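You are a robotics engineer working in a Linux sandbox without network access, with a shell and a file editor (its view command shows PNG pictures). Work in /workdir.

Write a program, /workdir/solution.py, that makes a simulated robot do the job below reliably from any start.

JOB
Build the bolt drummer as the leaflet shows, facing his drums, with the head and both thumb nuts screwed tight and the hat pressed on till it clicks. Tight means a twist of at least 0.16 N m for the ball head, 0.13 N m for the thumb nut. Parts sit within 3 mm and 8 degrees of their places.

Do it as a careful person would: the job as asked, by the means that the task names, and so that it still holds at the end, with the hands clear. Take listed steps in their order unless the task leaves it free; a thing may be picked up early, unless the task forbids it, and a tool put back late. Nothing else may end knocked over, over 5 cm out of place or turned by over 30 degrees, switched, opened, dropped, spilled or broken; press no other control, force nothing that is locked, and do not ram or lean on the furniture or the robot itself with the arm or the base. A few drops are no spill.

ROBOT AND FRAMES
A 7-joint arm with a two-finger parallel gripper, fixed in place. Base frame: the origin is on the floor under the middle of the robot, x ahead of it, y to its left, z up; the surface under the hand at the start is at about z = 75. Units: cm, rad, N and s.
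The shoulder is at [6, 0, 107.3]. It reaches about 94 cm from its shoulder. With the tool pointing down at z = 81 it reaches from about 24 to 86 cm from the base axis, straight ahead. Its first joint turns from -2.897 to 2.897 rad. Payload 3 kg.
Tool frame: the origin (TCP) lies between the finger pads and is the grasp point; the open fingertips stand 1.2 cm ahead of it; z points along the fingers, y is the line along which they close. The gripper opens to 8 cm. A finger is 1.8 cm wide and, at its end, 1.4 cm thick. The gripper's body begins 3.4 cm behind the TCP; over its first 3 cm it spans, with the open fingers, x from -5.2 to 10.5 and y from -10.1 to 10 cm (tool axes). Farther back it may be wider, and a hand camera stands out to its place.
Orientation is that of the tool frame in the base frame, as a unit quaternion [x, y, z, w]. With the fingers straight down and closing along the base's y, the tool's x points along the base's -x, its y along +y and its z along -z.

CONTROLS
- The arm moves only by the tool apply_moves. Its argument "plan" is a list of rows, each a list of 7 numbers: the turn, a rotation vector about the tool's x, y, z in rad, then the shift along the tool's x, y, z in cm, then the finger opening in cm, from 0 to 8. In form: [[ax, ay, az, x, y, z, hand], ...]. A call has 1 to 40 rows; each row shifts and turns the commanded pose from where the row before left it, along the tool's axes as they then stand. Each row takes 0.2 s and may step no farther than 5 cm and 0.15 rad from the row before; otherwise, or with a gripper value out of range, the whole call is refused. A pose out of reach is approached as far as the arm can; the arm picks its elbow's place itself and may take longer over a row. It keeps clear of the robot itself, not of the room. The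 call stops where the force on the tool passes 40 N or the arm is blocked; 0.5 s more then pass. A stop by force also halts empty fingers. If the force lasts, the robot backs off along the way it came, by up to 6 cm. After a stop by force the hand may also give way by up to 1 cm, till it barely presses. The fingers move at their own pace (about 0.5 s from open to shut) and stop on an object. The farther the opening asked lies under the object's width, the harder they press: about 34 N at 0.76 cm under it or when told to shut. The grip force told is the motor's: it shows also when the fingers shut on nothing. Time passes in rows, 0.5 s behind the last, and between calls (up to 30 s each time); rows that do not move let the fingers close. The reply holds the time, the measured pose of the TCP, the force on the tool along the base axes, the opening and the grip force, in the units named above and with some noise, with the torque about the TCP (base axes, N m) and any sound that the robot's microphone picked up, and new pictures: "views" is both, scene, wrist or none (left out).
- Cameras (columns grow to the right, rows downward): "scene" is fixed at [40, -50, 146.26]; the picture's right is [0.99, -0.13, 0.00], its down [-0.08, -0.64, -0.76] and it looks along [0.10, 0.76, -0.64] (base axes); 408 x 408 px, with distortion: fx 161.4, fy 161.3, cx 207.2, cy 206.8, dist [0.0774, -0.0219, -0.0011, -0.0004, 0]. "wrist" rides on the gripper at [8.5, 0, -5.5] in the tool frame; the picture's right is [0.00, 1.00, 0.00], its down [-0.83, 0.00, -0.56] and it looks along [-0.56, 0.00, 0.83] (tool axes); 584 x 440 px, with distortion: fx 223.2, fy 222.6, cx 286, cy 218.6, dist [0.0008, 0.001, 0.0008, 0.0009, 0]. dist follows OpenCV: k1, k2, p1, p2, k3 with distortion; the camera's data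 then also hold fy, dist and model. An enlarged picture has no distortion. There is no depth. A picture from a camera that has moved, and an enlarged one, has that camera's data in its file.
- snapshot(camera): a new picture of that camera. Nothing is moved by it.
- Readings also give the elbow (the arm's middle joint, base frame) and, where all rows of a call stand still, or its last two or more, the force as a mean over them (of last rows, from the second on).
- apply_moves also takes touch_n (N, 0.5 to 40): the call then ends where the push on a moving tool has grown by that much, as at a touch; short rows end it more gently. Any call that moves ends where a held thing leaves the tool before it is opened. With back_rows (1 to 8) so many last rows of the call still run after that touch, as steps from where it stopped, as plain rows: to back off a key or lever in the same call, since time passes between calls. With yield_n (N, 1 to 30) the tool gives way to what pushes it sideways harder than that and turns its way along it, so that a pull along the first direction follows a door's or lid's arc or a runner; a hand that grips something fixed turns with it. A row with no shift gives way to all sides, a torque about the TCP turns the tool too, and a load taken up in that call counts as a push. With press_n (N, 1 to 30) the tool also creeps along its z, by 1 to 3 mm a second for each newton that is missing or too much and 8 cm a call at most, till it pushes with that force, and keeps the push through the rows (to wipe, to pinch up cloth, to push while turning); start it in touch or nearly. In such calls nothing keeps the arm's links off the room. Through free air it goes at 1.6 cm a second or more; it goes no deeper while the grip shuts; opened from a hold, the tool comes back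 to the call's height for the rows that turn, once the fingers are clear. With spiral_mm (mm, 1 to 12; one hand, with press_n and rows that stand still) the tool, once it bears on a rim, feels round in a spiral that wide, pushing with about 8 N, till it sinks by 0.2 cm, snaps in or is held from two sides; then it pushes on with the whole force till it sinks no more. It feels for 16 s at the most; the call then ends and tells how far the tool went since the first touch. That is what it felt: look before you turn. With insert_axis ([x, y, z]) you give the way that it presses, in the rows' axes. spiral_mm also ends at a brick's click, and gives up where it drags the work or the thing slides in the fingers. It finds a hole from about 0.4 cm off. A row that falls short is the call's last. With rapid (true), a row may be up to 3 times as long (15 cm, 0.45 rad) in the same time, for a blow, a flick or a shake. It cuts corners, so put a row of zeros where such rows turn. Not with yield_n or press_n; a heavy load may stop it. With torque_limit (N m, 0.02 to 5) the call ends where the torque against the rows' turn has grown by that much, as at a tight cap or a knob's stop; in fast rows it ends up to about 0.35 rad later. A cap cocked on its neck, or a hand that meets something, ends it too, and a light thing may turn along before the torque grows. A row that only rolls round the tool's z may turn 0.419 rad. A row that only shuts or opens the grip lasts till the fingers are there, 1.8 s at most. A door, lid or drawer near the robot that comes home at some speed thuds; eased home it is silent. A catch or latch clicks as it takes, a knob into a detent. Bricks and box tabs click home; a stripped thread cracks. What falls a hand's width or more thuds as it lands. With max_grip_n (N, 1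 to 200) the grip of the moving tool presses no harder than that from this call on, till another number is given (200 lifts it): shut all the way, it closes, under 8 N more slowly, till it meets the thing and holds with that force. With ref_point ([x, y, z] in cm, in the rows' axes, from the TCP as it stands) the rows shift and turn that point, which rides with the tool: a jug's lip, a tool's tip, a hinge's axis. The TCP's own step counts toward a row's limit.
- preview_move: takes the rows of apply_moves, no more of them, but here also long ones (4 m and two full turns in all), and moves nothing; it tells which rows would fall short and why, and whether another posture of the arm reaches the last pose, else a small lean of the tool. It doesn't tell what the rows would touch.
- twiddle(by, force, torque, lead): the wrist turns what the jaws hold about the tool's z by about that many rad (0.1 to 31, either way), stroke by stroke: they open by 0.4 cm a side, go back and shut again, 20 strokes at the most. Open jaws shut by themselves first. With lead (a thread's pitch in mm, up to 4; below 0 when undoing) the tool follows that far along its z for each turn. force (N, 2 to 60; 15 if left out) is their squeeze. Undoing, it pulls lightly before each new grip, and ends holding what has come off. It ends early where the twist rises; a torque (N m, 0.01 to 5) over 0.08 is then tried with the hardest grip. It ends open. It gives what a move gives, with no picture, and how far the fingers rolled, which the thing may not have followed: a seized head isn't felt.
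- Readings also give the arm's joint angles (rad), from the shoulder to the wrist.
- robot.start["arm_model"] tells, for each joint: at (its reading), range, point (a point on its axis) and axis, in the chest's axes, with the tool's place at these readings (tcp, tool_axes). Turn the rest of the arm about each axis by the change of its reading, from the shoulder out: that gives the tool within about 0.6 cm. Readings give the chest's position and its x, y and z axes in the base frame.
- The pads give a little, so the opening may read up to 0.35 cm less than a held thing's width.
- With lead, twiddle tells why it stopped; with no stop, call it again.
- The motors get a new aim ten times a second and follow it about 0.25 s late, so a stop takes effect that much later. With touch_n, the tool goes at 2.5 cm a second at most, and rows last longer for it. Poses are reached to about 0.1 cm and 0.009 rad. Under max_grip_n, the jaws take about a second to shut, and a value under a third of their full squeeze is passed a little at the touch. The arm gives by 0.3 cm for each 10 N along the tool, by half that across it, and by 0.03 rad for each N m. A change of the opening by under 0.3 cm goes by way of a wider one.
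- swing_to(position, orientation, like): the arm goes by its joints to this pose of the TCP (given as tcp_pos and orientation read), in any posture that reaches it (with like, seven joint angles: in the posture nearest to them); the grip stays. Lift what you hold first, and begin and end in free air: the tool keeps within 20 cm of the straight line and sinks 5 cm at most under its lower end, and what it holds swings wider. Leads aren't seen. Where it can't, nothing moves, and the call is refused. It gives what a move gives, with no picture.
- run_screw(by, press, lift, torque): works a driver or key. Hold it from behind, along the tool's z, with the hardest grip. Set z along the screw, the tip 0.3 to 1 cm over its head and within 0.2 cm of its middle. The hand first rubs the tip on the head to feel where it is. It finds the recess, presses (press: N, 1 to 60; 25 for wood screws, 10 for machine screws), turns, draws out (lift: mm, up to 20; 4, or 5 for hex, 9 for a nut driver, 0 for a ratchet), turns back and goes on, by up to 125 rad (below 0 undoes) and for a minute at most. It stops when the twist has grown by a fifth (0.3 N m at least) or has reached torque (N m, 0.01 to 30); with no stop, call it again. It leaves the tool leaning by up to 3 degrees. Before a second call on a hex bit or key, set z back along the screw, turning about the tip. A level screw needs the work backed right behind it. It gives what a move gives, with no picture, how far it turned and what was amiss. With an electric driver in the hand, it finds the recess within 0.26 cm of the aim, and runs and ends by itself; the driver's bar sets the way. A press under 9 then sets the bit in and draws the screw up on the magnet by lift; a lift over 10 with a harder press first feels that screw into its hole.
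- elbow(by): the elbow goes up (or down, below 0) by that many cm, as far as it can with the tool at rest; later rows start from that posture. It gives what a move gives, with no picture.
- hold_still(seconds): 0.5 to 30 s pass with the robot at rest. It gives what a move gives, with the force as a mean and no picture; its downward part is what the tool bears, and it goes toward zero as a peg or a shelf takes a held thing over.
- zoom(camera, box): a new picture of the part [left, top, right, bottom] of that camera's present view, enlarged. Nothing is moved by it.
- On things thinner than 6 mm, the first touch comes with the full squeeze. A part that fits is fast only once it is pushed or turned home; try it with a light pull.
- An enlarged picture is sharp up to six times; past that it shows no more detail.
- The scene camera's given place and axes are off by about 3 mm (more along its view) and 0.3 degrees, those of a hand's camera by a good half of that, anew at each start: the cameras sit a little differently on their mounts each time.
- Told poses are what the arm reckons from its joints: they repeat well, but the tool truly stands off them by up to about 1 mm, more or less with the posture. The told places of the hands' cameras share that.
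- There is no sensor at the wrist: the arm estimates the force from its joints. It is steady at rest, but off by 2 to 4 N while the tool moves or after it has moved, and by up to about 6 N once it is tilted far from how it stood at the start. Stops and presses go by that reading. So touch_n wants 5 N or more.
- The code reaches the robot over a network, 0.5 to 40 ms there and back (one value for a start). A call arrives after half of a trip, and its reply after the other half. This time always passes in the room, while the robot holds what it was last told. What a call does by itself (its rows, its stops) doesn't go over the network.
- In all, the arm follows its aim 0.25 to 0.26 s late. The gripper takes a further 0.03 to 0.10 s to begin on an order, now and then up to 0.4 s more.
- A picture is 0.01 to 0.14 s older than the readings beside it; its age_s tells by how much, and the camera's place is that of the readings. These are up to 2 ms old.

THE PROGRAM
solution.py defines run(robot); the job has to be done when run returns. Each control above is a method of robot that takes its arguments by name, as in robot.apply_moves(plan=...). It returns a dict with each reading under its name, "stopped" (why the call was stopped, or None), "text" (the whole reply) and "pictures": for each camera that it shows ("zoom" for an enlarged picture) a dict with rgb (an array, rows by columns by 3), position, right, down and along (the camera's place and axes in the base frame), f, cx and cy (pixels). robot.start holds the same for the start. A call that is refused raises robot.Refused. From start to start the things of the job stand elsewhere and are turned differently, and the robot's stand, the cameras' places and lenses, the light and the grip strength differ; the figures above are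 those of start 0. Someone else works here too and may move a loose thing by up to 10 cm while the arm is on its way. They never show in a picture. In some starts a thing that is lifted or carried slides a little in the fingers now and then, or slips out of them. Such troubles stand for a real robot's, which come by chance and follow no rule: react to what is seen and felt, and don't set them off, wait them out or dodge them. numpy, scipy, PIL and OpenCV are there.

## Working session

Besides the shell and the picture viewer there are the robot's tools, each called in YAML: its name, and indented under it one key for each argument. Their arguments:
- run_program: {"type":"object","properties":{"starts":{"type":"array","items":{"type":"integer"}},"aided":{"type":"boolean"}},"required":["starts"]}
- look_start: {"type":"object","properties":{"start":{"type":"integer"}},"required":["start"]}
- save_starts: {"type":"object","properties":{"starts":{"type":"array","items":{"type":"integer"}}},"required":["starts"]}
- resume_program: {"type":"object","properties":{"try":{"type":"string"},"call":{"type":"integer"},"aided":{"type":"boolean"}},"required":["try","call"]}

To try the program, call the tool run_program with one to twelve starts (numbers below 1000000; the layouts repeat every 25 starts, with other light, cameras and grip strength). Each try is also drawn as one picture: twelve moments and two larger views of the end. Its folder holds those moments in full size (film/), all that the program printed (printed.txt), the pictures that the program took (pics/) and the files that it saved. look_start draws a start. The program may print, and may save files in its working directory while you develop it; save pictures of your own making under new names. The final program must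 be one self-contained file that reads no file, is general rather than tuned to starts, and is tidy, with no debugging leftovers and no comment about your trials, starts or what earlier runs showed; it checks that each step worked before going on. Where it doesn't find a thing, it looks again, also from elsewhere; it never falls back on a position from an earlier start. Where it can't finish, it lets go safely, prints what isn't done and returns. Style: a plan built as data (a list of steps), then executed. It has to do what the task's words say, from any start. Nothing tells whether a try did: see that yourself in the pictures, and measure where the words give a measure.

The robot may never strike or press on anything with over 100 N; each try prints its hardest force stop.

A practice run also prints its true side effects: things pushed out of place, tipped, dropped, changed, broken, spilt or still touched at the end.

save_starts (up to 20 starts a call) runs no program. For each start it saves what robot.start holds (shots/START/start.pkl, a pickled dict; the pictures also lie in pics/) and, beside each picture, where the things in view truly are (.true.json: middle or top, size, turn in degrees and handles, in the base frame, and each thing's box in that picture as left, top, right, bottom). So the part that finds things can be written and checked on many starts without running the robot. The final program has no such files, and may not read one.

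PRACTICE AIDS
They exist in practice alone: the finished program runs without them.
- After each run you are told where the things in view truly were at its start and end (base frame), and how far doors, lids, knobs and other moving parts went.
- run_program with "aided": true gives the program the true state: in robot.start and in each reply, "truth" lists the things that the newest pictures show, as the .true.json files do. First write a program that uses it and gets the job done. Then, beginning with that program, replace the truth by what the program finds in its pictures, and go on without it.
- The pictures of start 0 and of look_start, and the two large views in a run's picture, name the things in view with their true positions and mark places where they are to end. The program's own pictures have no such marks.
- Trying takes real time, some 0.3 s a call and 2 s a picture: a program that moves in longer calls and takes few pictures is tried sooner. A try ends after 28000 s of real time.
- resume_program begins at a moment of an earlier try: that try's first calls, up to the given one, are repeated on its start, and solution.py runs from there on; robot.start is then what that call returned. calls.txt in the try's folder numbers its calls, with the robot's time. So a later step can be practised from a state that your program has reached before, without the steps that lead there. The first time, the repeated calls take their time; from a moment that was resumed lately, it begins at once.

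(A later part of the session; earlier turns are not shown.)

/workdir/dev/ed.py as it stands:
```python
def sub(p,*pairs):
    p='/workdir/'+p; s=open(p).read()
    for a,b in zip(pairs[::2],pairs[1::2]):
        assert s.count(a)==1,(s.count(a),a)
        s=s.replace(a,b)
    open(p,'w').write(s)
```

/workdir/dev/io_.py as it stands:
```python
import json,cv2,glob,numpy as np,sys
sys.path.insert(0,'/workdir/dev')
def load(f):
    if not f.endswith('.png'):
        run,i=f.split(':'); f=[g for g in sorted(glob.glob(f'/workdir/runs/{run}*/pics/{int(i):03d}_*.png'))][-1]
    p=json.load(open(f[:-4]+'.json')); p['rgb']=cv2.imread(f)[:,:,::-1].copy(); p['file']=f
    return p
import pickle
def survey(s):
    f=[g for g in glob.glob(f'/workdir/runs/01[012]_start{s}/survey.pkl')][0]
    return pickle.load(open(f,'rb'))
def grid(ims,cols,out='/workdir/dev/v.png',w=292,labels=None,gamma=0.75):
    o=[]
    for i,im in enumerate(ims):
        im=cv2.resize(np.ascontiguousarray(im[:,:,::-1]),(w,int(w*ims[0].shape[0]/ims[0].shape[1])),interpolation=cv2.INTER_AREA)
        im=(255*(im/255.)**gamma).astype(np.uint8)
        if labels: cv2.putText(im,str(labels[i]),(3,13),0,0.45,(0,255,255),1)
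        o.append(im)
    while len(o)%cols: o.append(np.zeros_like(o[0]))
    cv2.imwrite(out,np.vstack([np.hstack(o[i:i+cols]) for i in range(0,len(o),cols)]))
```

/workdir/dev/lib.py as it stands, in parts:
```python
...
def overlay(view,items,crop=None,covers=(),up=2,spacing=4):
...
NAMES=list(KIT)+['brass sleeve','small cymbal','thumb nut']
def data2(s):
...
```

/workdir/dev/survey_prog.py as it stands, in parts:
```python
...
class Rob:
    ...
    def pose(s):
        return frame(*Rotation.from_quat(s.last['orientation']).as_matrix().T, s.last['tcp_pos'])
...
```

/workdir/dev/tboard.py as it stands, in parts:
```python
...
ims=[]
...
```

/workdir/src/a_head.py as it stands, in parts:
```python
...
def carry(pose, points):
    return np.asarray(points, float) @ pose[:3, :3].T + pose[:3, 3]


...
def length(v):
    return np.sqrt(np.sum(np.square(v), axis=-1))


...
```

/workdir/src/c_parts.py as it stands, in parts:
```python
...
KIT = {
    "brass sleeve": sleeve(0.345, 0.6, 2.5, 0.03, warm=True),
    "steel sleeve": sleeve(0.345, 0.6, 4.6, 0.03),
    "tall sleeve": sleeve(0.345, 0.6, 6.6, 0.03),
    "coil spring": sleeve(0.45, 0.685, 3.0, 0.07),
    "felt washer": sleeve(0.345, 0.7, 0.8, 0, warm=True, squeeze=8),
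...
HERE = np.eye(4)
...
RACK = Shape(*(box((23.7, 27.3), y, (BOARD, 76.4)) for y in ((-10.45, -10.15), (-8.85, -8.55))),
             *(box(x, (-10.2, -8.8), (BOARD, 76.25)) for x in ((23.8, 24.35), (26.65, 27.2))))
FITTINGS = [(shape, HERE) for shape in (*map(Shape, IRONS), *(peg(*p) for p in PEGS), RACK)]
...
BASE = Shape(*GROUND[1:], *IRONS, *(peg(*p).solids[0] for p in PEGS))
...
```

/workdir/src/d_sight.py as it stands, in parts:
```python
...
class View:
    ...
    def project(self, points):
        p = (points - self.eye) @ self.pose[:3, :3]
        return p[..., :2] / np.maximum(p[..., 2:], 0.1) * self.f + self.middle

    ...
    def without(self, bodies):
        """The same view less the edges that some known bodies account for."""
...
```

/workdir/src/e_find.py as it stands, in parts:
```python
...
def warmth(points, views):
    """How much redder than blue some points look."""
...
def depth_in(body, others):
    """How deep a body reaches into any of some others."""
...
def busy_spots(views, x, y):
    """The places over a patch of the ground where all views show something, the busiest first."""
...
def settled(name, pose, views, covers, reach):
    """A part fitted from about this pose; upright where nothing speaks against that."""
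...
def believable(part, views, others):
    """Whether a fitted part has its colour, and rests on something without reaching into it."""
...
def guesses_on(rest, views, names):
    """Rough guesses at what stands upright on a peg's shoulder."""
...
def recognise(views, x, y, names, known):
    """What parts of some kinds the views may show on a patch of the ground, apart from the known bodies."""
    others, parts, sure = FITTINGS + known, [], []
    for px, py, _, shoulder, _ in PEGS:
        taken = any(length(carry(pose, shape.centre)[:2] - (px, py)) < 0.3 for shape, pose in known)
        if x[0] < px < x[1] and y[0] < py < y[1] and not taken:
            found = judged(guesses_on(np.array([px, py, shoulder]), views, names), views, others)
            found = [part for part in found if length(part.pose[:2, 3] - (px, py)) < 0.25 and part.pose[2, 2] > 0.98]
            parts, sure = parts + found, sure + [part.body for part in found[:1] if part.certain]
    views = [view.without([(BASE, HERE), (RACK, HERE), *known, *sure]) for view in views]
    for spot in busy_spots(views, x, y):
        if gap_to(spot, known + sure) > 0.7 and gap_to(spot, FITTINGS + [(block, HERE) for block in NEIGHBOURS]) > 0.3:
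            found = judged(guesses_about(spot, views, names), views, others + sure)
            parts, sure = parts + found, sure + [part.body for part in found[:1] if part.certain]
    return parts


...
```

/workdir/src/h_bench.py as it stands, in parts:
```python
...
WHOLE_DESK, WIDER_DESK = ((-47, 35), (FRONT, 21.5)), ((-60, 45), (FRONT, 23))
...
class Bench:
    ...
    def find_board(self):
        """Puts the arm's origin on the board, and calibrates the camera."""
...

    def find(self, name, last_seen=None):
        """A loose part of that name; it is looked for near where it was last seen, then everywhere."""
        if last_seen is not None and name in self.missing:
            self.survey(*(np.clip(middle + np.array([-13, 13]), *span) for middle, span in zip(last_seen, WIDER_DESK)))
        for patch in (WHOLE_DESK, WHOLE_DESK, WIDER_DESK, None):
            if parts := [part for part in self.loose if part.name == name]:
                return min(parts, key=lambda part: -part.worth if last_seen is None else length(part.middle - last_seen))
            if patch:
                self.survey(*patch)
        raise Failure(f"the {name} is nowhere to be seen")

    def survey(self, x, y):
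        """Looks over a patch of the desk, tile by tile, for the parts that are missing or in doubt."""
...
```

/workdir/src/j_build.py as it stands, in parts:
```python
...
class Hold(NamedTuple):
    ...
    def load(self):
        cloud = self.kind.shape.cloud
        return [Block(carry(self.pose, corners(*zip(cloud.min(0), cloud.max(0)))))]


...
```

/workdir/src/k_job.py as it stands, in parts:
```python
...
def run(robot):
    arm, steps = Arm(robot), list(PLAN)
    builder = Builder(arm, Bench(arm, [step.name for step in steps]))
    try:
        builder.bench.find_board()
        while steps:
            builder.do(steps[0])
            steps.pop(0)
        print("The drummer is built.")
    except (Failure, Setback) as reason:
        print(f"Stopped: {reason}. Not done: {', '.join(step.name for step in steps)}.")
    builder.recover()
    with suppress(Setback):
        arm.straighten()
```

```bash
cd /workdir; export OMP_NUM_THREADS=1 OPENBLAS_NUM_THREADS=1; cat dev/lib.py | head -80; cat dev/tplan.py; cat > /tmp/w1.py <<'E'
exec(open('/workdir/dev/lib.py').read())
import collections
W=collections.defaultdict(list)
for s in range(25):
    d=data2(s); P=pickle.load(open(f'/workdir/dev/parts{s}.pkl','rb'))
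    for name,pose,*_ in P:
        kind=KIT[name]; m=carry(pose,Z*kind.height/2)
        for a,b,vs in d['tiles']:
            if a[0]<m[0]<=a[1] and b[0]<m[1]<=b[1]:
                W[name].append((round(float(warmth(carry(pose,0.8*kind.shape.cloud+0.1*kind.height*Z),vs)),2),s))
for n,w in W.items():
    w.sort(); print(f'{n:15s}',w[:3],'...',w[-5:])
E
python3 /tmp/w1.py
```

```text
import glob,sys
sys.path.insert(0,'/workdir/dev')
for _f in sorted(glob.glob('/workdir/src/*.py')): exec(compile(open(_f).read(),_f,'exec'))
from io_ import *
np.set_printoptions(precision=3,suppress=True,linewidth=150)
def overlay(view,items,crop=None,covers=(),up=2,spacing=4):
    im=view.rgb.copy(); im=cv2.resize(im,None,fx=up,fy=up,interpolation=cv2.INTER_CUBIC); allp=[]
    for k,(sh,po) in enumerate(items):
        p,t=seen_outline(sh,po,view,covers,spacing); uv=(view.project(p)+0.5)*up-0.5; allp.append(uv)
        for u in uv: cv2.circle(im,(int(u[0]*16),int(u[1]*16)),14,[(0,255,0),(255,0,255),(255,255,0)][k%3],-1,cv2.LINE_AA,4)
    if crop:
        uv=np.vstack(allp)
        if len(uv):
            c=(uv.min(0)+uv.max(0))/2; h=max(((uv.max(0)-uv.min(0))/2*crop).max(),40*up)
            im=cv2.getRectSubPix(im,(int(2*h),int(2*h)),(float(c[0]),float(c[1])))
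        else: im=im[:400,:400]
    return im
def support(shape,pose,views,sigma=1.0,covers=()):
    w=[]
    for v in views:
        p,t=seen_outline(shape,pose,v,covers)
        if len(p): w.append(Trace(v,p,t,3*sigma).match(np.zeros(len(p)),sigma)[1])
    return np.concatenate(w).mean()
def model():
    return pickle.load(open('/workdir/runs/013_start1/model.pkl','rb'))
def raw_outline(shape,eye,step):
    return joined([s.outline(eye,step) for s in shape.solids+((shape.bore,) if shape.bore else ())])
def pose6(x): return shift(*x[3:6])@turn(x[:3])
def dimfit(make,p0,sd,pics,sig=(8,5,3,2,1.4,1,1,1),quiet=False):
    """make(p)->(items[(shape,pose,[pic idx])], corr or list of corr); p0, sd dicts"""
    names=[k for k in p0 if sd.get(k,0)>0]; p=dict(p0); base=[V(q) for q in pics]; told=[v.pose.copy() for v in base]
    S=np.array([sd[k] for k in names])
    def cams(c): return [t@(c[i] if isinstance(c,list) else c) for i,t in enumerate(told)]
    for s in sig:
        items,c=make(p); C=cams(c); rec=[]
        for k,(sh,po,idx) in enumerate(items):
            for i in idx:
                v=base[i]; v.pose=C[i]; eye=carry(inverse(po),v.eye); step=4.0/v.scale(carry(po,sh.centre))*1.00137
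                P,T=raw_outline(sh,eye,step)
                keep=(np.abs(sh.distance(P))<0.004)&(length(np.cross(T,unit(eye-P)))>0.2)&v.shows(carry(po,P))
                keep[keep]=~sh.hides(P[keep],eye,sh.SIGHT_STEPS)
                if keep.any(): rec.append((k,i,step,keep,Trace(v,carry(po,P[keep]),T[keep]@po[:3,:3].T,3*s)))
        J=[np.zeros((r[3].sum(),len(names))) for r in rec]
        for j,n in enumerate(names):
            q=dict(p); q[n]+=1e-5; it,c=make(q); C=cams(c)
            for r,(k,i,step,keep,tr) in enumerate(rec):
                sh,po,_=it[k]; v=base[i]; v.pose=C[i]; P,_=raw_outline(sh,carry(inverse(po),v.eye),step)
                if len(P)==len(keep):
                    d=((v.project(carry(po,P[keep]))-tr.pixels)*tr.normals).sum(1)/1e-5; d[np.abs(d)>5000]=0; J[r][:,j]=d
        x=np.zeros(len(names)); off=np.array([p[k]-p0[k] for k in names])
        for _ in range(8):
            N=np.diag(1/S**2); g=-(off+x)/S**2; W=[]
            for (k,i,step,keep,tr),j in zip(rec,J):
                gap,w=tr.match(j@x,s); A=j.T*w/(2*s)**2; N=N+A@j; g=g+A@gap; W.append(w)
            x+=np.linalg.solve(N,g)
        for n,d in zip(names,x): p[n]+=d
    if not quiet:
        e=np.sqrt(np.diag(np.linalg.inv(N)))
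        print('support',round(np.concatenate(W).mean(),3),' '.join(f'{n}={p[n]:.3f}' + (f'(±{ee:.2f})' if ee>0.02 else '') for n,ee in zip(names,e)))
    items,c=make(p)
    for v,C in zip(base,cams(c)): v.pose=C
    return p,base
def six(p,n): return pose6(np.array([p.get(n+k,0) for k in ('a','b','c','x','y','z')]))
def sixp(n,r,t): return {n+k:0.0 for k in 'abcxyz'},{n+k:v for k,v in zip('abcxyz',[*np.broadcast_to(r,3),*np.broadcast_to(t,3)])}
def V(p,corr=np.eye(4),B=np.eye(4)): return View(p,inverse(B)@told_pose(p)@corr)
def level(B): 
    L=turn(Z*np.arctan2(B[1,0],B[0,0])); L[:3,3]=carry(B,[0,5,77])-carry(L,[0,5,77]); return L
def data(s):
    d=survey(s); d['corr'],B=pickle.load(open('/workdir/dev/prep.pkl','rb'))[s]; d['B']=level(B)
    d['views']=[V(p,d['corr'],d['B']) for j,vc,p in d['survey']]; d['tiles']={}
    for (j,vc,p),v in zip(d['survey'],d['views']): d['tiles'].setdefault((j,vc),[]).append(v)
    return d
NAMES=list(KIT)+['brass sleeve','small cymbal','thumb nut']
def data2(s):
    f=sorted(glob.glob(f'/workdir/runs/*_start{s}/survey.pkl'))[-1]; d=pickle.load(open(f,'rb'))
    if 'tiles' in d: d['tiles']=[(a,b,[View(p,pose,[(fingers(8.0),t)]) for p,pose,t in vs]) for a,b,vs in d['tiles']]
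    else:
        d=data(s); d['origin']=d['B']; d['shoulder']=carry(inverse(d['B']),[6,0,107.3])
        d['tiles']=[((-45.5+20.2*j,-25.3+20.2*j),(-21.7,0) if vc<-10 else (0,21.5),vs) for (j,vc),vs in d['tiles'].items()]
    T=[]
exec(open('/workdir/dev/lib.py').read())
import time
def lean(T): return round(np.degrees(angle(T[:3,2],-Z)))
def desc(T,sh):
    P=Posture(T,sh); return f"lean {lean(T)}{'c' if T[2,0]<-.1 else ''} sp {P.span:.1f} b {P.bend:.2f} sw {P.swivel:.1f} r {P.roll:.1f}"
only=[a.replace('_',' ') for a in sys.argv[1:] if not a.isdigit() and a!='-v']
for s in map(int,[a for a in sys.argv[1:] if a.isdigit()]):
    try: sh=pickle.load(open(f'/workdir/dev/sh{s}.pkl','rb'))
    except: sh=data2(s)['shoulder']; pickle.dump(sh,open(f'/workdir/dev/sh{s}.pkl','wb'))
    loose_=[Part(n,p) for n,p in pickle.load(open(f'/workdir/dev/parts{s}.pkl','rb'))]; built=[]
    for st in PLAN:
        part=next((p for p in loose_ if p.name==st.name),None)
        if part:
            loose_.remove(part)
        if part and (not only or st.name in only):
            pl=Planner(part.kind,Room([p.body for p in loose_+built]),sh); t=time.time(); m=pl.plan(part.pose,st.seat)
            if m is None: print(s,f'{st.name:14s} NONE',part.middle.round(1),part.pose[:3,2].round(2),round(time.time()-t,1))
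            else:
                c,pose,h=pl.put(inverse(m.grasp.closed),m.grasp.width,m.seat); tag='direct' if m.seat is st.seat else 'DETOUR'
                if '-v' in sys.argv or m.cost>4 or tag!='direct' or time.time()-t>6: print(s,f'{st.name:14s}',tag,f'cost {m.cost:.1f} g {m.grasp.cost:.2f} w {m.grasp.width:.2f} |',desc(part.pose@m.grasp.pose,sh),'|',desc(pose@m.grasp.closed,sh),f'h {h:.1f} t {time.time()-t:.0f}',flush=True)
        built.append(Part(st.name,st.seat.pose))
ball bearing    [(-0.06, 17), (-0.04, 16), (-0.03, 15)] ... [(0.06, 8), (0.06, 10), (0.07, 9), (0.11, 4), (0.12, 18)]
arm nut         [(-0.17, 0), (-0.15, 17), (-0.14, 13)] ... [(0.02, 24), (0.06, 5), (0.09, 21), (0.1, 6), (0.14, 9)]
tall sleeve     [(-0.17, 14), (-0.15, 7), (-0.15, 17)] ... [(-0.07, 6), (-0.07, 9), (-0.06, 21), (-0.05, 8), (-0.05, 15)]
hat             [(-0.07, 14), (-0.06, 0), (-0.05, 4)] ... [(0.04, 10), (0.04, 18), (0.05, 6), (0.05, 21), (0.07, 15)]
large cymbal    [(0.47, 7), (0.47, 14), (0.48, 16)] ... [(0.53, 18), (0.54, 8), (0.54, 21), (0.55, 6), (0.55, 15)]
small cymbal    [(0.46, 14), (0.46, 16), (0.47, 7)] ... [(0.58, 8), (0.58, 18), (0.58, 21), (0.59, 6), (0.6, 15)]
leg nut         [(-0.12, 14), (-0.1, 5), (-0.09, 7)] ... [(0.07, 24), (0.08, 12), (0.09, 11), (0.11, 8), (0.12, 21)]
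brass sleeve    [(0.16, 14), (0.19, 0), (0.19, 4)] ... [(0.53, 4), (0.53, 15), (0.53, 16), (0.53, 21), (0.55, 19)]
long nut        [(-0.24, 7), (-0.2, 23), (-0.19, 2)] ... [(0.13, 10), (0.13, 19), (0.13, 22), (0.14, 21), (0.17, 6)]
wide washer     [(-0.05, 7), (-0.04, 14), (-0.04, 17)] ... [(0.05, 18), (0.06, 21), (0.08, 6), (0.08, 8), (0.1, 15)]
copper drum     [(-0.03, 2), (-0.03, 4), (-0.02, 3)] ... [(0.04, 9), (0.05, 20), (0.06, 21), (0.08, 8), (0.12, 15)]
felt washer     [(0.36, 14), (0.37, 17), (0.4, 7)] ... [(0.45, 21), (0.46, 6), (0.46, 8), (0.46, 15), (0.47, 18)]
steel sleeve    [(-0.29, 14), (-0.29, 17), (-0.28, 7)] ... [(-0.2, 21), (-0.19, 6), (-0.19, 8), (-0.19, 18), (-0.17, 15)]
coil spring     [(-0.16, 14), (-0.13, 7), (-0.12, 16)] ... [(-0.04, 6), (-0.04, 19), (-0.02, 21), (-0.01, 8), (0.01, 15)]
thumb nut       [(-0.05, 4), (-0.05, 16), (-0.04, 7)] ... [(0.05, 8), (0.06, 6), (0.07, 8), (0.07, 15), (0.07, 18)]
six-sided drum  [(-0.05, 7), (-0.03, 0), (-0.03, 3)] ... [(0.03, 10), (0.04, 6), (0.04, 9), (0.05, 15), (0.05, 18)]
ball head       [(-0.04, 7), (-0.04, 17), (-0.03, 16)] ... [(0.04, 21), (0.05, 1), (0.05, 6), (0.05, 10), (0.1, 15)]
```

```bash
cd /workdir; export OMP_NUM_THREADS=1 OPENBLAS_NUM_THREADS=1; cat > /tmp/w2.py <<'E'
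exec(open('/workdir/dev/lib.py').read())
for s in (16,18,15):
    d=data2(s); names=sorted(set(NAMES))
    for a,b,vs in d['tiles']:
        if a[0]<15<=a[1] and b[0]<10<=b[1]:
            g=guesses_on(np.array([15,10,76.8]),vs,names)
            print(s,[(n,round(w,1)) for n,p,w in sorted(g,key=lambda x:-x[2])][:9])
            for n,p,w in sorted(g,key=lambda x:-x[2])[:4]:
                q=settled(n,p,vs,FITTINGS,0.4); print('  ',n,q.pose[:3,3],q.pose[:3,2],round(q.support,2),round(q.proof,1),believable(q,vs,FITTINGS),depth_in(q.body,FITTINGS))
            print([(p.name,p.pose[:3,3],round(p.worth,1)) for p in recognise(vs,a,b,names,[]) if length(p.middle-(15,10,76.9))<1.5])
s=20; d=data2(s)
for a,b,vs in d['tiles']:
    if a[0]<14.9<=a[1] and b[0]<-16.6<=b[1]:
        P=pickle.load(open(f'/workdir/dev/parts{s}.pkl','rb')); po=[p for n,p in P if n=='ball bearing'][0]
        q=settled('ball bearing',po,vs,FITTINGS,0.2); print(q.pose[:3,3],q.pose[:3,2],q.support,q.proof,believable(q,vs,FITTINGS))
        print([(p.name,p.pose[:3,3],round(p.worth,1)) for p in recognise(vs,a,b,names,[]) if length(p.middle-(14.9,-16.6,76.9))<2.5])
        print(busy_spots([v.without([(BASE,HERE),(RACK,HERE)]) for v in vs],a,b))
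        grid([overlay(v,[(q.kind.shape,q.pose)],crop=2) for v in vs],2)
E
python3 /tmp/w2.py
```

```text
16 [('wide washer', np.float64(28.0)), ('small cymbal', np.float64(24.9)), ('ball bearing', np.float64(23.5)), ('hat', np.float64(20.3)), ('six-sided drum', np.float64(12.4)), ('copper drum', np.float64(10.4)), ('felt washer', np.float64(3.1)), ('large cymbal', np.float64(2.2)), ('thumb nut', np.float64(0.1))]
   wide washer [14.974 10.021 76.881] [-0. -0.  1.] 0.69 17.8 True 0.0
   small cymbal [15.092 10.212 76.872] [-0.028  0.1    0.995] 0.4 9.3 False 0.14400517684907754
   ball bearing [15.102  9.931 77.049] [ 0.012 -0.025  1.   ] 0.15 -4.2 False 0.0
   hat [14.975 10.014 76.985] [-0.029 -0.037  0.999] 0.44 14.1 False 0.3746165851296439
[('wide washer', array([14.974, 10.021, 76.881]), 12.3)]
18 [('wide washer', np.float64(27.9)), ('small cymbal', np.float64(27.6)), ('ball bearing', np.float64(23.2)), ('hat', np.float64(19.9)), ('six-sided drum', np.float64(12.6)), ('copper drum', np.float64(10.2)), ('felt washer', np.float64(3.5)), ('large cymbal', np.float64(2.7)), ('thumb nut', np.float64(0.4))]
   wide washer [15.013  9.998 76.867] [-0.  0.  1.] 0.68 17.0 True 0.0
   small cymbal [14.883 10.245 76.514] [-0.002  0.082  0.997] 0.39 9.1 False 0.28000268526763883
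   ball bearing [14.837 10.009 76.663] [ 0.043 -0.031  0.999] 0.12 -6.8 False 0.09121932644132191
   hat [15.015  9.993 76.974] [-0.  0.  1.] 0.42 13.1 False 0.3762898463693318
[('wide washer', array([15.013,  9.998, 76.867]), 11.6), ('wide washer', array([14.558, 10.667, 75.647]), 3.1)]
15 [('wide washer', np.float64(22.1)), ('hat', np.float64(15.9)), ('small cymbal', np.float64(15.6)), ('six-sided drum', np.float64(3.1)), ('copper drum', np.float64(2.0)), ('ball bearing', np.float64(1.5)), ('felt washer', np.float64(0.0)), ('large cymbal', np.float64(0.0)), ('thumb nut', np.float64(-1.4))]
   wide washer [15.002  9.987 76.777] [ 0. -0.  1.] 0.63 12.3 True 0.023158199934499635
   hat [15.007  9.992 76.83 ] [-0. -0.  1.] 0.37 8.2 False 0.5198208949733356
   small cymbal [15.161 10.257 76.395] [0.026 0.119 0.993] 0.43 7.3 True 0.19436521554228134
   six-sided drum [15.059  9.94  76.665] [-0.007 -0.067  0.998] 0.17 -0.6 False 0.6990781827661436
[('wide washer', array([15.002,  9.987, 76.777]), 7.8)]Traceback (most recent call last):
  File "/tmp/w2.py", line 14, in <module>
    P=pickle.load(open(f'/workdir/dev/parts{s}.pkl','rb')); po=[p for n,p in P if n=='ball bearing'][0]
                                                               ~~~~~~~~~~~~~~~~~~~~~~~~~~~~~~~~~~~~~^^^
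IndexError: list index out of range
```

```bash
cd /workdir; export OMP_NUM_THREADS=1 OPENBLAS_NUM_THREADS=1; python3 - <<'E'
import sys; sys.path.insert(0,'dev')
from ed import sub
sub('src/e_find.py','if x[0] < px < x[1] and y[0] < py < y[1] and not taken:','if x[0] - 2 < px < x[1] + 2 and y[0] - 2 < py < y[1] + 2 and not taken:')
E
cat > /tmp/w2.py <<'E'
exec(open('/workdir/dev/lib.py').read())
s=20; d=data2(s); names=sorted(set(NAMES)); ims=[]
print([t for t in d['truth'] if 'bear' in t[0]])
for a,b,vs in d['tiles']:
    if a[0]-2<14.9<=a[1]+2 and b[0]<-16.6<=b[1]:
        print([(p.name,p.pose[:3,3],round(p.worth,1)) for p in recognise(vs,a,b,names,[]) if length(p.middle-(14.9,-16.6,76.9))<2.5])
        print(busy_spots([v.without([(BASE,HERE),(RACK,HERE)]) for v in vs],a,b))
        for v in vs:
            c=v.project(np.array([[14.9,-16.6,76.9]]))[0]; ims.append(cv2.resize(cv2.getRectSubPix(v.rgb,(200,200),tuple(map(float,c))),None,fx=2,fy=2))
grid(ims,4)
E
python3 /tmp/w2.py
```

```text
[('ball bearing', array([ 14.878, -16.602,  76.907]), 0)]
[('steel sleeve', array([ 13.195, -16.489,  75.421]), 3.3), ('steel sleeve', array([ 13.201, -16.484,  75.401]), 3.1), ('tall sleeve', array([ 13.181, -16.48 ,  75.422]), 2.2), ('coil spring', array([ 14.188, -16.54 ,  75.376]), 1.9)]
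[[ 14.9   -3.2   76.2 ]
 [ 15.15 -16.95  77.  ]
 [  0.65 -14.2   76.2 ]
 [  0.4  -12.45  76.2 ]
 [  2.15 -13.7   76.2 ]
 [ 10.65  -2.7   80.1 ]
 [ 10.15  -0.45  76.2 ]
 [  8.9   -6.95  76.2 ]]
[]
[[ 29.85  -0.95  76.9 ]
 [ 15.1   -3.2   76.2 ]
 [ 30.6   -2.45  76.2 ]
 [ 24.85  -0.7   76.2 ]
 [ 24.35  -2.2   76.2 ]
 [ 20.35  -3.45  80.1 ]
 [ 26.85 -10.2   76.2 ]
 [ 24.1   -9.95  76.2 ]
 [ 25.35 -10.7   79.2 ]
 [ 18.85  -4.95  80.1 ]
 [ 26.85  -2.7   80.1 ]]
```

View /workdir/dev/v.png

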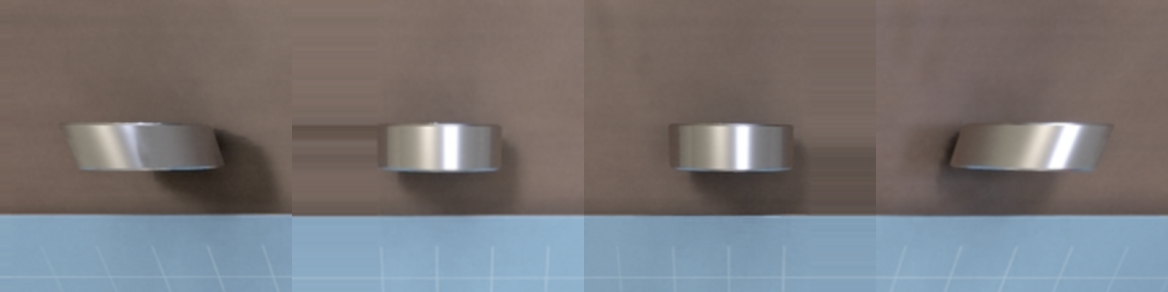

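```bash
cd /workdir; export OMP_NUM_THREADS=1 OPENBLAS_NUM_THREADS=1; python3 - <<'E'
import sys; sys.path.insert(0,'dev')
from ed import sub
sub('src/h_bench.py','''    def find(self, name, last_seen=None):''','''    def take_stock(self):
        """Looks over the desk for all parts; once more, from elsewhere, where some were not seen."""
        for _ in range(2):
            if self.missing:
                self.survey(*WHOLE_DESK)

    def find(self, name, last_seen=None):''')
sub('src/k_job.py','''        builder.bench.find_board()
''','''        builder.bench.find_board()
        builder.bench.take_stock()
''')
E
(timeout 500 python3 dev/tfall.py 1 leg_nut hat small_cymbal large_cymbal > /tmp/t1.txt 2>&1 &); timeout 500 python3 dev/tfall.py 1 arm_nut ball_head copper_drum six-sided_drum thumb_nut > /tmp/t2.txt 2>&1; sleep 5; cat /tmp/t1.txt /tmp/t2.txt
```

```text
leg nut        (0, 0.75, -1) det[-0,0.6,-0.8] c2 w3.4 t2 | det[-0,0.6,-0.8] c3 w3.4 t1 | direct c2 w1.9 t0 | direct c3 w1.9 t0
leg nut        (0, 0, -1) direct c1 w1.9 t0 | direct c1 w1.9 t0 | direct c1 w1.9 t0 | direct c1 w1.9 t0
leg nut        (0, 0.33, -1) direct c1 w1.9 t0 | direct c2 w1.9 t0 | direct c3 w1.9 t0 | direct c1 w1.9 t0
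leg nut        (0, 1.1, -1) direct c3 w1.9 t0 | direct c2 w1.9 t0 | direct c3 w1.9 t0 | direct c2 w1.9 t0
leg nut        (0, -0.1, 1) tip[-0,1,-0.3] c7 w4.0 t0 | tip[-0,1,-0.3] c7 w4.0 t1 | tip[-0,1,-0.3] c8 w4.0 t2 | tip[0.9,0.1,0.4] c5 w0.5 t3
leg nut        (1, 0.18, 0.1) tip[-0,1,-0.3] c5 w0.5 t1 | tip[-0,1,-0.3] c6 w0.5 t1 | tip[-0,1,-0.3] c6 w0.5 t1 | tip[-0,1,-0.3] c5 w0.5 t1
leg nut        (0, -1, 0.28) tip[-0,-0.5,-0.9] c2 w1.9 t1 | tip[-0,-0.5,-0.9] c2 w1.9 t1 | tip[-0,-0.5,-0.9] c3 w1.9 t1 | tip[-0,-0.5,-0.9] c4 w1.9 t2
hat            (0, 0, -1) direct c1 w1.6 t0 | direct c1 w1.6 t0 | direct c1 w1.6 t0 | direct c0 w1.6 t0
hat            (1, 0, 0.75) tip[0.9,-0,-0.5] c5 w3.0 t2 | tip[0.9,-0,-0.5] c6 w3.0 t2 | tip[0.9,-0,-0.5] c4 w3.0 t2 | tip[0.9,-0,-0.5] c5 w3.0 t3
hat            (0, 0, 1) tip[0.8,-0,0.6] c2 w3.0 t2 | tip[0.8,-0,0.6] c2 w3.0 t2 | tip[0.8,-0,0.6] c2 w3.0 t4 | tip[0.8,-0,0.6] c2 w3.0 t1
small cymbal   (0, 0, -1) NONE t0 | NONE t0 | NONE t0 | NONE t0
small cymbal   (0, 0, 1) NONE t0 | NONE t0 | NONE t0 | NONE t0
large cymbal   (0, 0, -1) NONE t0 | NONE t0 | NONE t0 | NONE t0
large cymbal   (0, 0, 1) NONE t0 | NONE t0 | NONE t0 | NONE t0
arm nut        (0, 1.05, -1) det[-0,0.7,-0.7] c3 w5.5 t1 | direct c6 w5.5 t0 | det[-0,0.7,-0.7] c6 w0.4 t2 | direct c3 w5.5 t0
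arm nut        (0, 0.11, -1) direct c0 w1.7 t0 | direct c0 w1.7 t0 | direct c3 w5.5 t0 | direct c0 w1.7 t0
arm nut        (0, 0.5, -1) direct c2 w5.5 t0 | direct c3 w5.5 t0 | direct c2 w5.5 t0 | direct c2 w5.5 t0
arm nut        (0, -0.5, 1) tip[-0,-0.9,-0.5] c4 w5.5 t1 | tip[-0,-0.9,-0.5] c5 w5.5 t1 | tip[-0,-0.9,-0.5] c5 w5.5 t1 | tip[-0,-0.9,-0.5] c4 w5.5 t1
arm nut        (0, 0, 1) tip[-0,0.9,-0.3] c7 w5.5 t0 | tip[-0,0.9,-0.3] c7 w5.5 t0 | tip[-0,-0.9,-0.5] c8 w5.5 t1 | NONE t1
arm nut        (0, 1, 0) det[-0,0.7,-0.7] c4 w5.5 t2 | det[-0,0.7,-0.7] c7 w0.4 t2 | det[-0,0.7,-0.7] c4 w5.5 t1 | det[-0,0.7,-0.7] c5 w5.5 t1
arm nut        (0.72, 0.41, 0.56) tip[-0,0.9,-0.3] c5 w0.4 t2 | tip[-0,0.9,-0.3] c6 w0.4 t1 | tip[-0,0.9,-0.3] c6 w0.4 t1 | tip[-0,0.9,-0.3] c6 w0.4 t1
arm nut        (0.5, 1, 0) det[-0,0.7,-0.7] c6 w0.4 t2 | det[-0,0.7,-0.7] c8 w0.4 t2 | det[-0,0.7,-0.7] c6 w0.4 t2 | det[-0,0.7,-0.7] c7 w0.4 t3
ball head      (0, 0, -1) direct c0 w2.5 t0 | direct c0 w2.5 t0 | direct c0 w2.5 t0 | direct c0 w2.5 t0
ball head      (1, 0, -0.2) direct c3 w2.5 t0 | direct c3 w2.5 t0 | direct c3 w2.5 t0 | det[1,-0,-0.2] c5 w2.5 t12
ball head      (1, 0, 1.1) det[1,-0,-0.2] c5 w2.5 t3 | det[1,-0,-0.2] c5 w2.5 t2 | det[1,-0,-0.2] c6 w2.5 t3 | det[1,-0,-0.2] c5 w2.5 t3
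copper drum    (0, 0, -1) direct c1 w2.8 t0 | direct c0 w2.8 t0 | direct c0 w2.8 t0 | direct c0 w2.8 t0
copper drum    (1, 0, 0) det[1,-0,-0] c5 w2.8 t3 | direct c4 w2.8 t0 | direct c4 w2.8 t0 | direct c4 w2.8 t0
copper drum    (0, 0, 1) NONE t1 | NONE t1 | NONE t1 | NONE t1
six-sided drum (0, 0, -1) direct c1 w2.7 t0 | direct c0 w2.7 t0 | direct c0 w2.7 t0 | direct c0 w2.7 t0
six-sided drum (1, 0, 0) NONE t2 | NONE t3 | NONE t3 | NONE t2
six-sided drum (0, 0, 1) NONE t0 | NONE t0 | NONE t0 | NONE t0
thumb nut      (0, 0, -1) direct c0 w1.8 t0 | direct c1 w1.8 t0 | direct c1 w1.8 t0 | direct c0 w1.8 t0
thumb nut      (1, 0, 0) NONE t8 | NONE t10 | NONE t5 | NONE t6
```

```bash
cd /workdir; ls runs | tail -14; for d in runs/030_start*; do echo "== $d"; cat $d/printed.txt | cut -c1-150 | head -20; done; grep -n -i "left the\|leaves\|thud\|slip" runs/030_start*/log.txt | cut -c1-260
```

```text
028_start5
029_start1
030_start0
030_start13
030_start16
030_start18
030_start19
030_start2
030_start22
030_start3
030_start4
030_start5
030_start8
030_start9
== runs/030_start0
long nut: it is not where it was seen
The drummer is built.
real 3364 calls 930 clock 1516.9
== runs/030_start13
ball bearing: stopped in row 3: the held thing left the tool; the commanded pose is now the measured one
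steel sleeve: stopped in row 5: the held thing left the tool; the commanded pose is now the measured one
The drummer is built.
real 3661 calls 882 clock 1517.1
== runs/030_start16
ball head: it is not yet tight
ball head: it is not yet tight
thumb nut: it is not yet tight
thumb nut: it is not yet tight
thumb nut: it is not yet tight
thumb nut: it is not yet tight
thumb nut: it is not yet tight
The drummer is built.
real 4631 calls 1178 clock 1826.6
== runs/030_start18
ball head: it is not where it was seen
The drummer is built.
real 3520 calls 934 clock 1598.8
== runs/030_start19
long nut: it is not where it was seen
ball head: it is not yet tight
The drummer is built.
real 3857 calls 982 clock 1637.0
== runs/030_start2
arm nut: it slipped from the fingers
arm nut: there is no way to take it
arm nut: there is no way to take it
arm nut: there is no way to take it
arm nut: there is no way to take it
arm nut: there is no way to take it
arm nut: there is no way to take it
Stopped: the arm nut could not be put on. Not done: arm nut, large cymbal, felt washer, ball head, small cymbal, hat, thumb nut, thumb nut.
real 1394 calls 434 clock 688.2
== runs/030_start22
arm nut: stopped in row 3: the held thing left the tool; the commanded pose is now the measured one
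arm nut: the fingers did not close on it
The drummer is built.
real 3402 calls 874 clock 1462.4
== runs/030_start3
thumb nut: it is not where it was seen
thumb nut: it is not yet tight
The drummer is built.
real 3604 calls 870 clock 1529.8
== runs/030_start4
arm nut: it slipped from the fingers
hat: it is not where it was seen
thumb nut: it is not on its post
thumb nut: there is no way to take it
thumb nut: there is no way to take it
thumb nut: there is no way to take it
thumb nut: there is no way to take it
thumb nut: there is no way to take it
thumb nut: there is no way to take it
Stopped: the thumb nut could not be put on. Not done: thumb nut, thumb nut.
real 2439 calls 752 clock 1205.6
== runs/030_start5
thumb nut: stopped in row 12: the held thing left the tool; the commanded pose is now the measured one
thumb nut: stopped in row 24: the force on the tool passed its limit at 40 N (the readings are from after the stop); the commanded pose is now the mea
thumb nut: the fingers met something on their way down
thumb nut: there is no way to take it
thumb nut: there is no way to take it
thumb nut: there is no way to take it
thumb nut: it is not where it was seen
thumb nut: it is not where it was seen
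thumb nut: there is no way to take it
Stopped: the thumb nut could not be put on. Not done: thumb nut.
real 3813 calls 1130 clock 1816.0
== runs/030_start8
brass sleeve: it is not where it was seen
brass sleeve: that is a felt washer
brass sleeve: that is a arm nut
brass sleeve: it is not where it was seen
brass sleeve: it is not where it was seen
brass sleeve: it is not where it was seen
brass sleeve: it is not where it was seen
Stopped: the brass sleeve could not be put on. Not done: brass sleeve, long nut, ball bearing, wide washer, six-sided drum, copper drum, leg nut, tall
real 1584 calls 659 clock 913.9
== runs/030_start9
arm nut: it slipped from the fingers
arm nut: there is no way to take it
arm nut: there is no way to take it
arm nut: there is no way to take it
arm nut: there is no way to take it
arm nut: there is no way to take it
arm nut: there is no way to take it
Stopped: the arm nut could not be put on. Not done: arm nut, large cymbal, felt washer, ball head, small cymbal, hat, thumb nut, thumb nut.
real 1399 calls 439 clock 690.8
runs/030_start13/log.txt:264:180 apply 16 t 338.9 [19.7   0.91 81.45] w 0.96 q [ 0.9  0.6 -0.5  2.   0.3  0.7 -0.5] f [-1.  0. -1.] tz 0.02 stopped in row 3: the held thing left the tool; the commanded pose is now the measured one
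runs/030_start13/log.txt:265:   # RECOVER Setback('stopped in row 3: the held thing left the tool; the commanded pose is now the measured one')
runs/030_start13/log.txt:554:354 apply 23 t 610.9 [18.56 -2.43 82.29] w 0.0 q [ 0.4  0.4  0.   2.2 -0.1  0.7 -0.3] f [-1.  2. -1.] tz -0.01 stopped in row 5: the held thing left the tool; the commanded pose is now the measured one
runs/030_start13/log.txt:555:   # RECOVER Setback('stopped in row 5: the held thing left the tool; the commanded pose is now the measured one')
runs/030_start2/log.txt:588:   # RECOVER Setback('it slipped from the fingers')
runs/030_start2/log.txt:591:382 apply 10 t 623.1 [ 20.92 -13.88  97.93] w 7.97 q [ 0.8  0.2 -0.3  2.1  0.   0.9 -0.3] f [ 1.  0. -0.] tz -0.04  heard: thud
runs/030_start22/log.txt:587:371 apply 4 t 608.2 [28.62 -4.83 77.81] w 3.82 q [ 0.6  0.8 -0.4  1.7  0.4  1.  -0.4] f [2. 2. 1.] tz 0.05 stopped in row 3: the held thing left the tool; the commanded pose is now the measured one
runs/030_start22/log.txt:588:   # RECOVER Setback('stopped in row 3: the held thing left the tool; the commanded pose is now the measured one')
runs/030_start4/log.txt:678:   # RECOVER Setback('it slipped from the fingers')
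runs/030_start5/log.txt:976:646 apply 12 t 1038.1 [-12.88  11.28  89.66] w 0.0 q [ 1.6  0.4 -0.2  2.  -0.   0.8 -1. ] f [-0.  1. -1.] tz 0.21 stopped in row 12: the held thing left the tool; the commanded pose is now the measured on heard: thud
runs/030_start5/log.txt:977:   # RECOVER Setback('stopped in row 12: the held thing left the tool; the commanded pose is now the measured one')
runs/030_start9/log.txt:598:   # RECOVER Setback('it slipped from the fingers')
```

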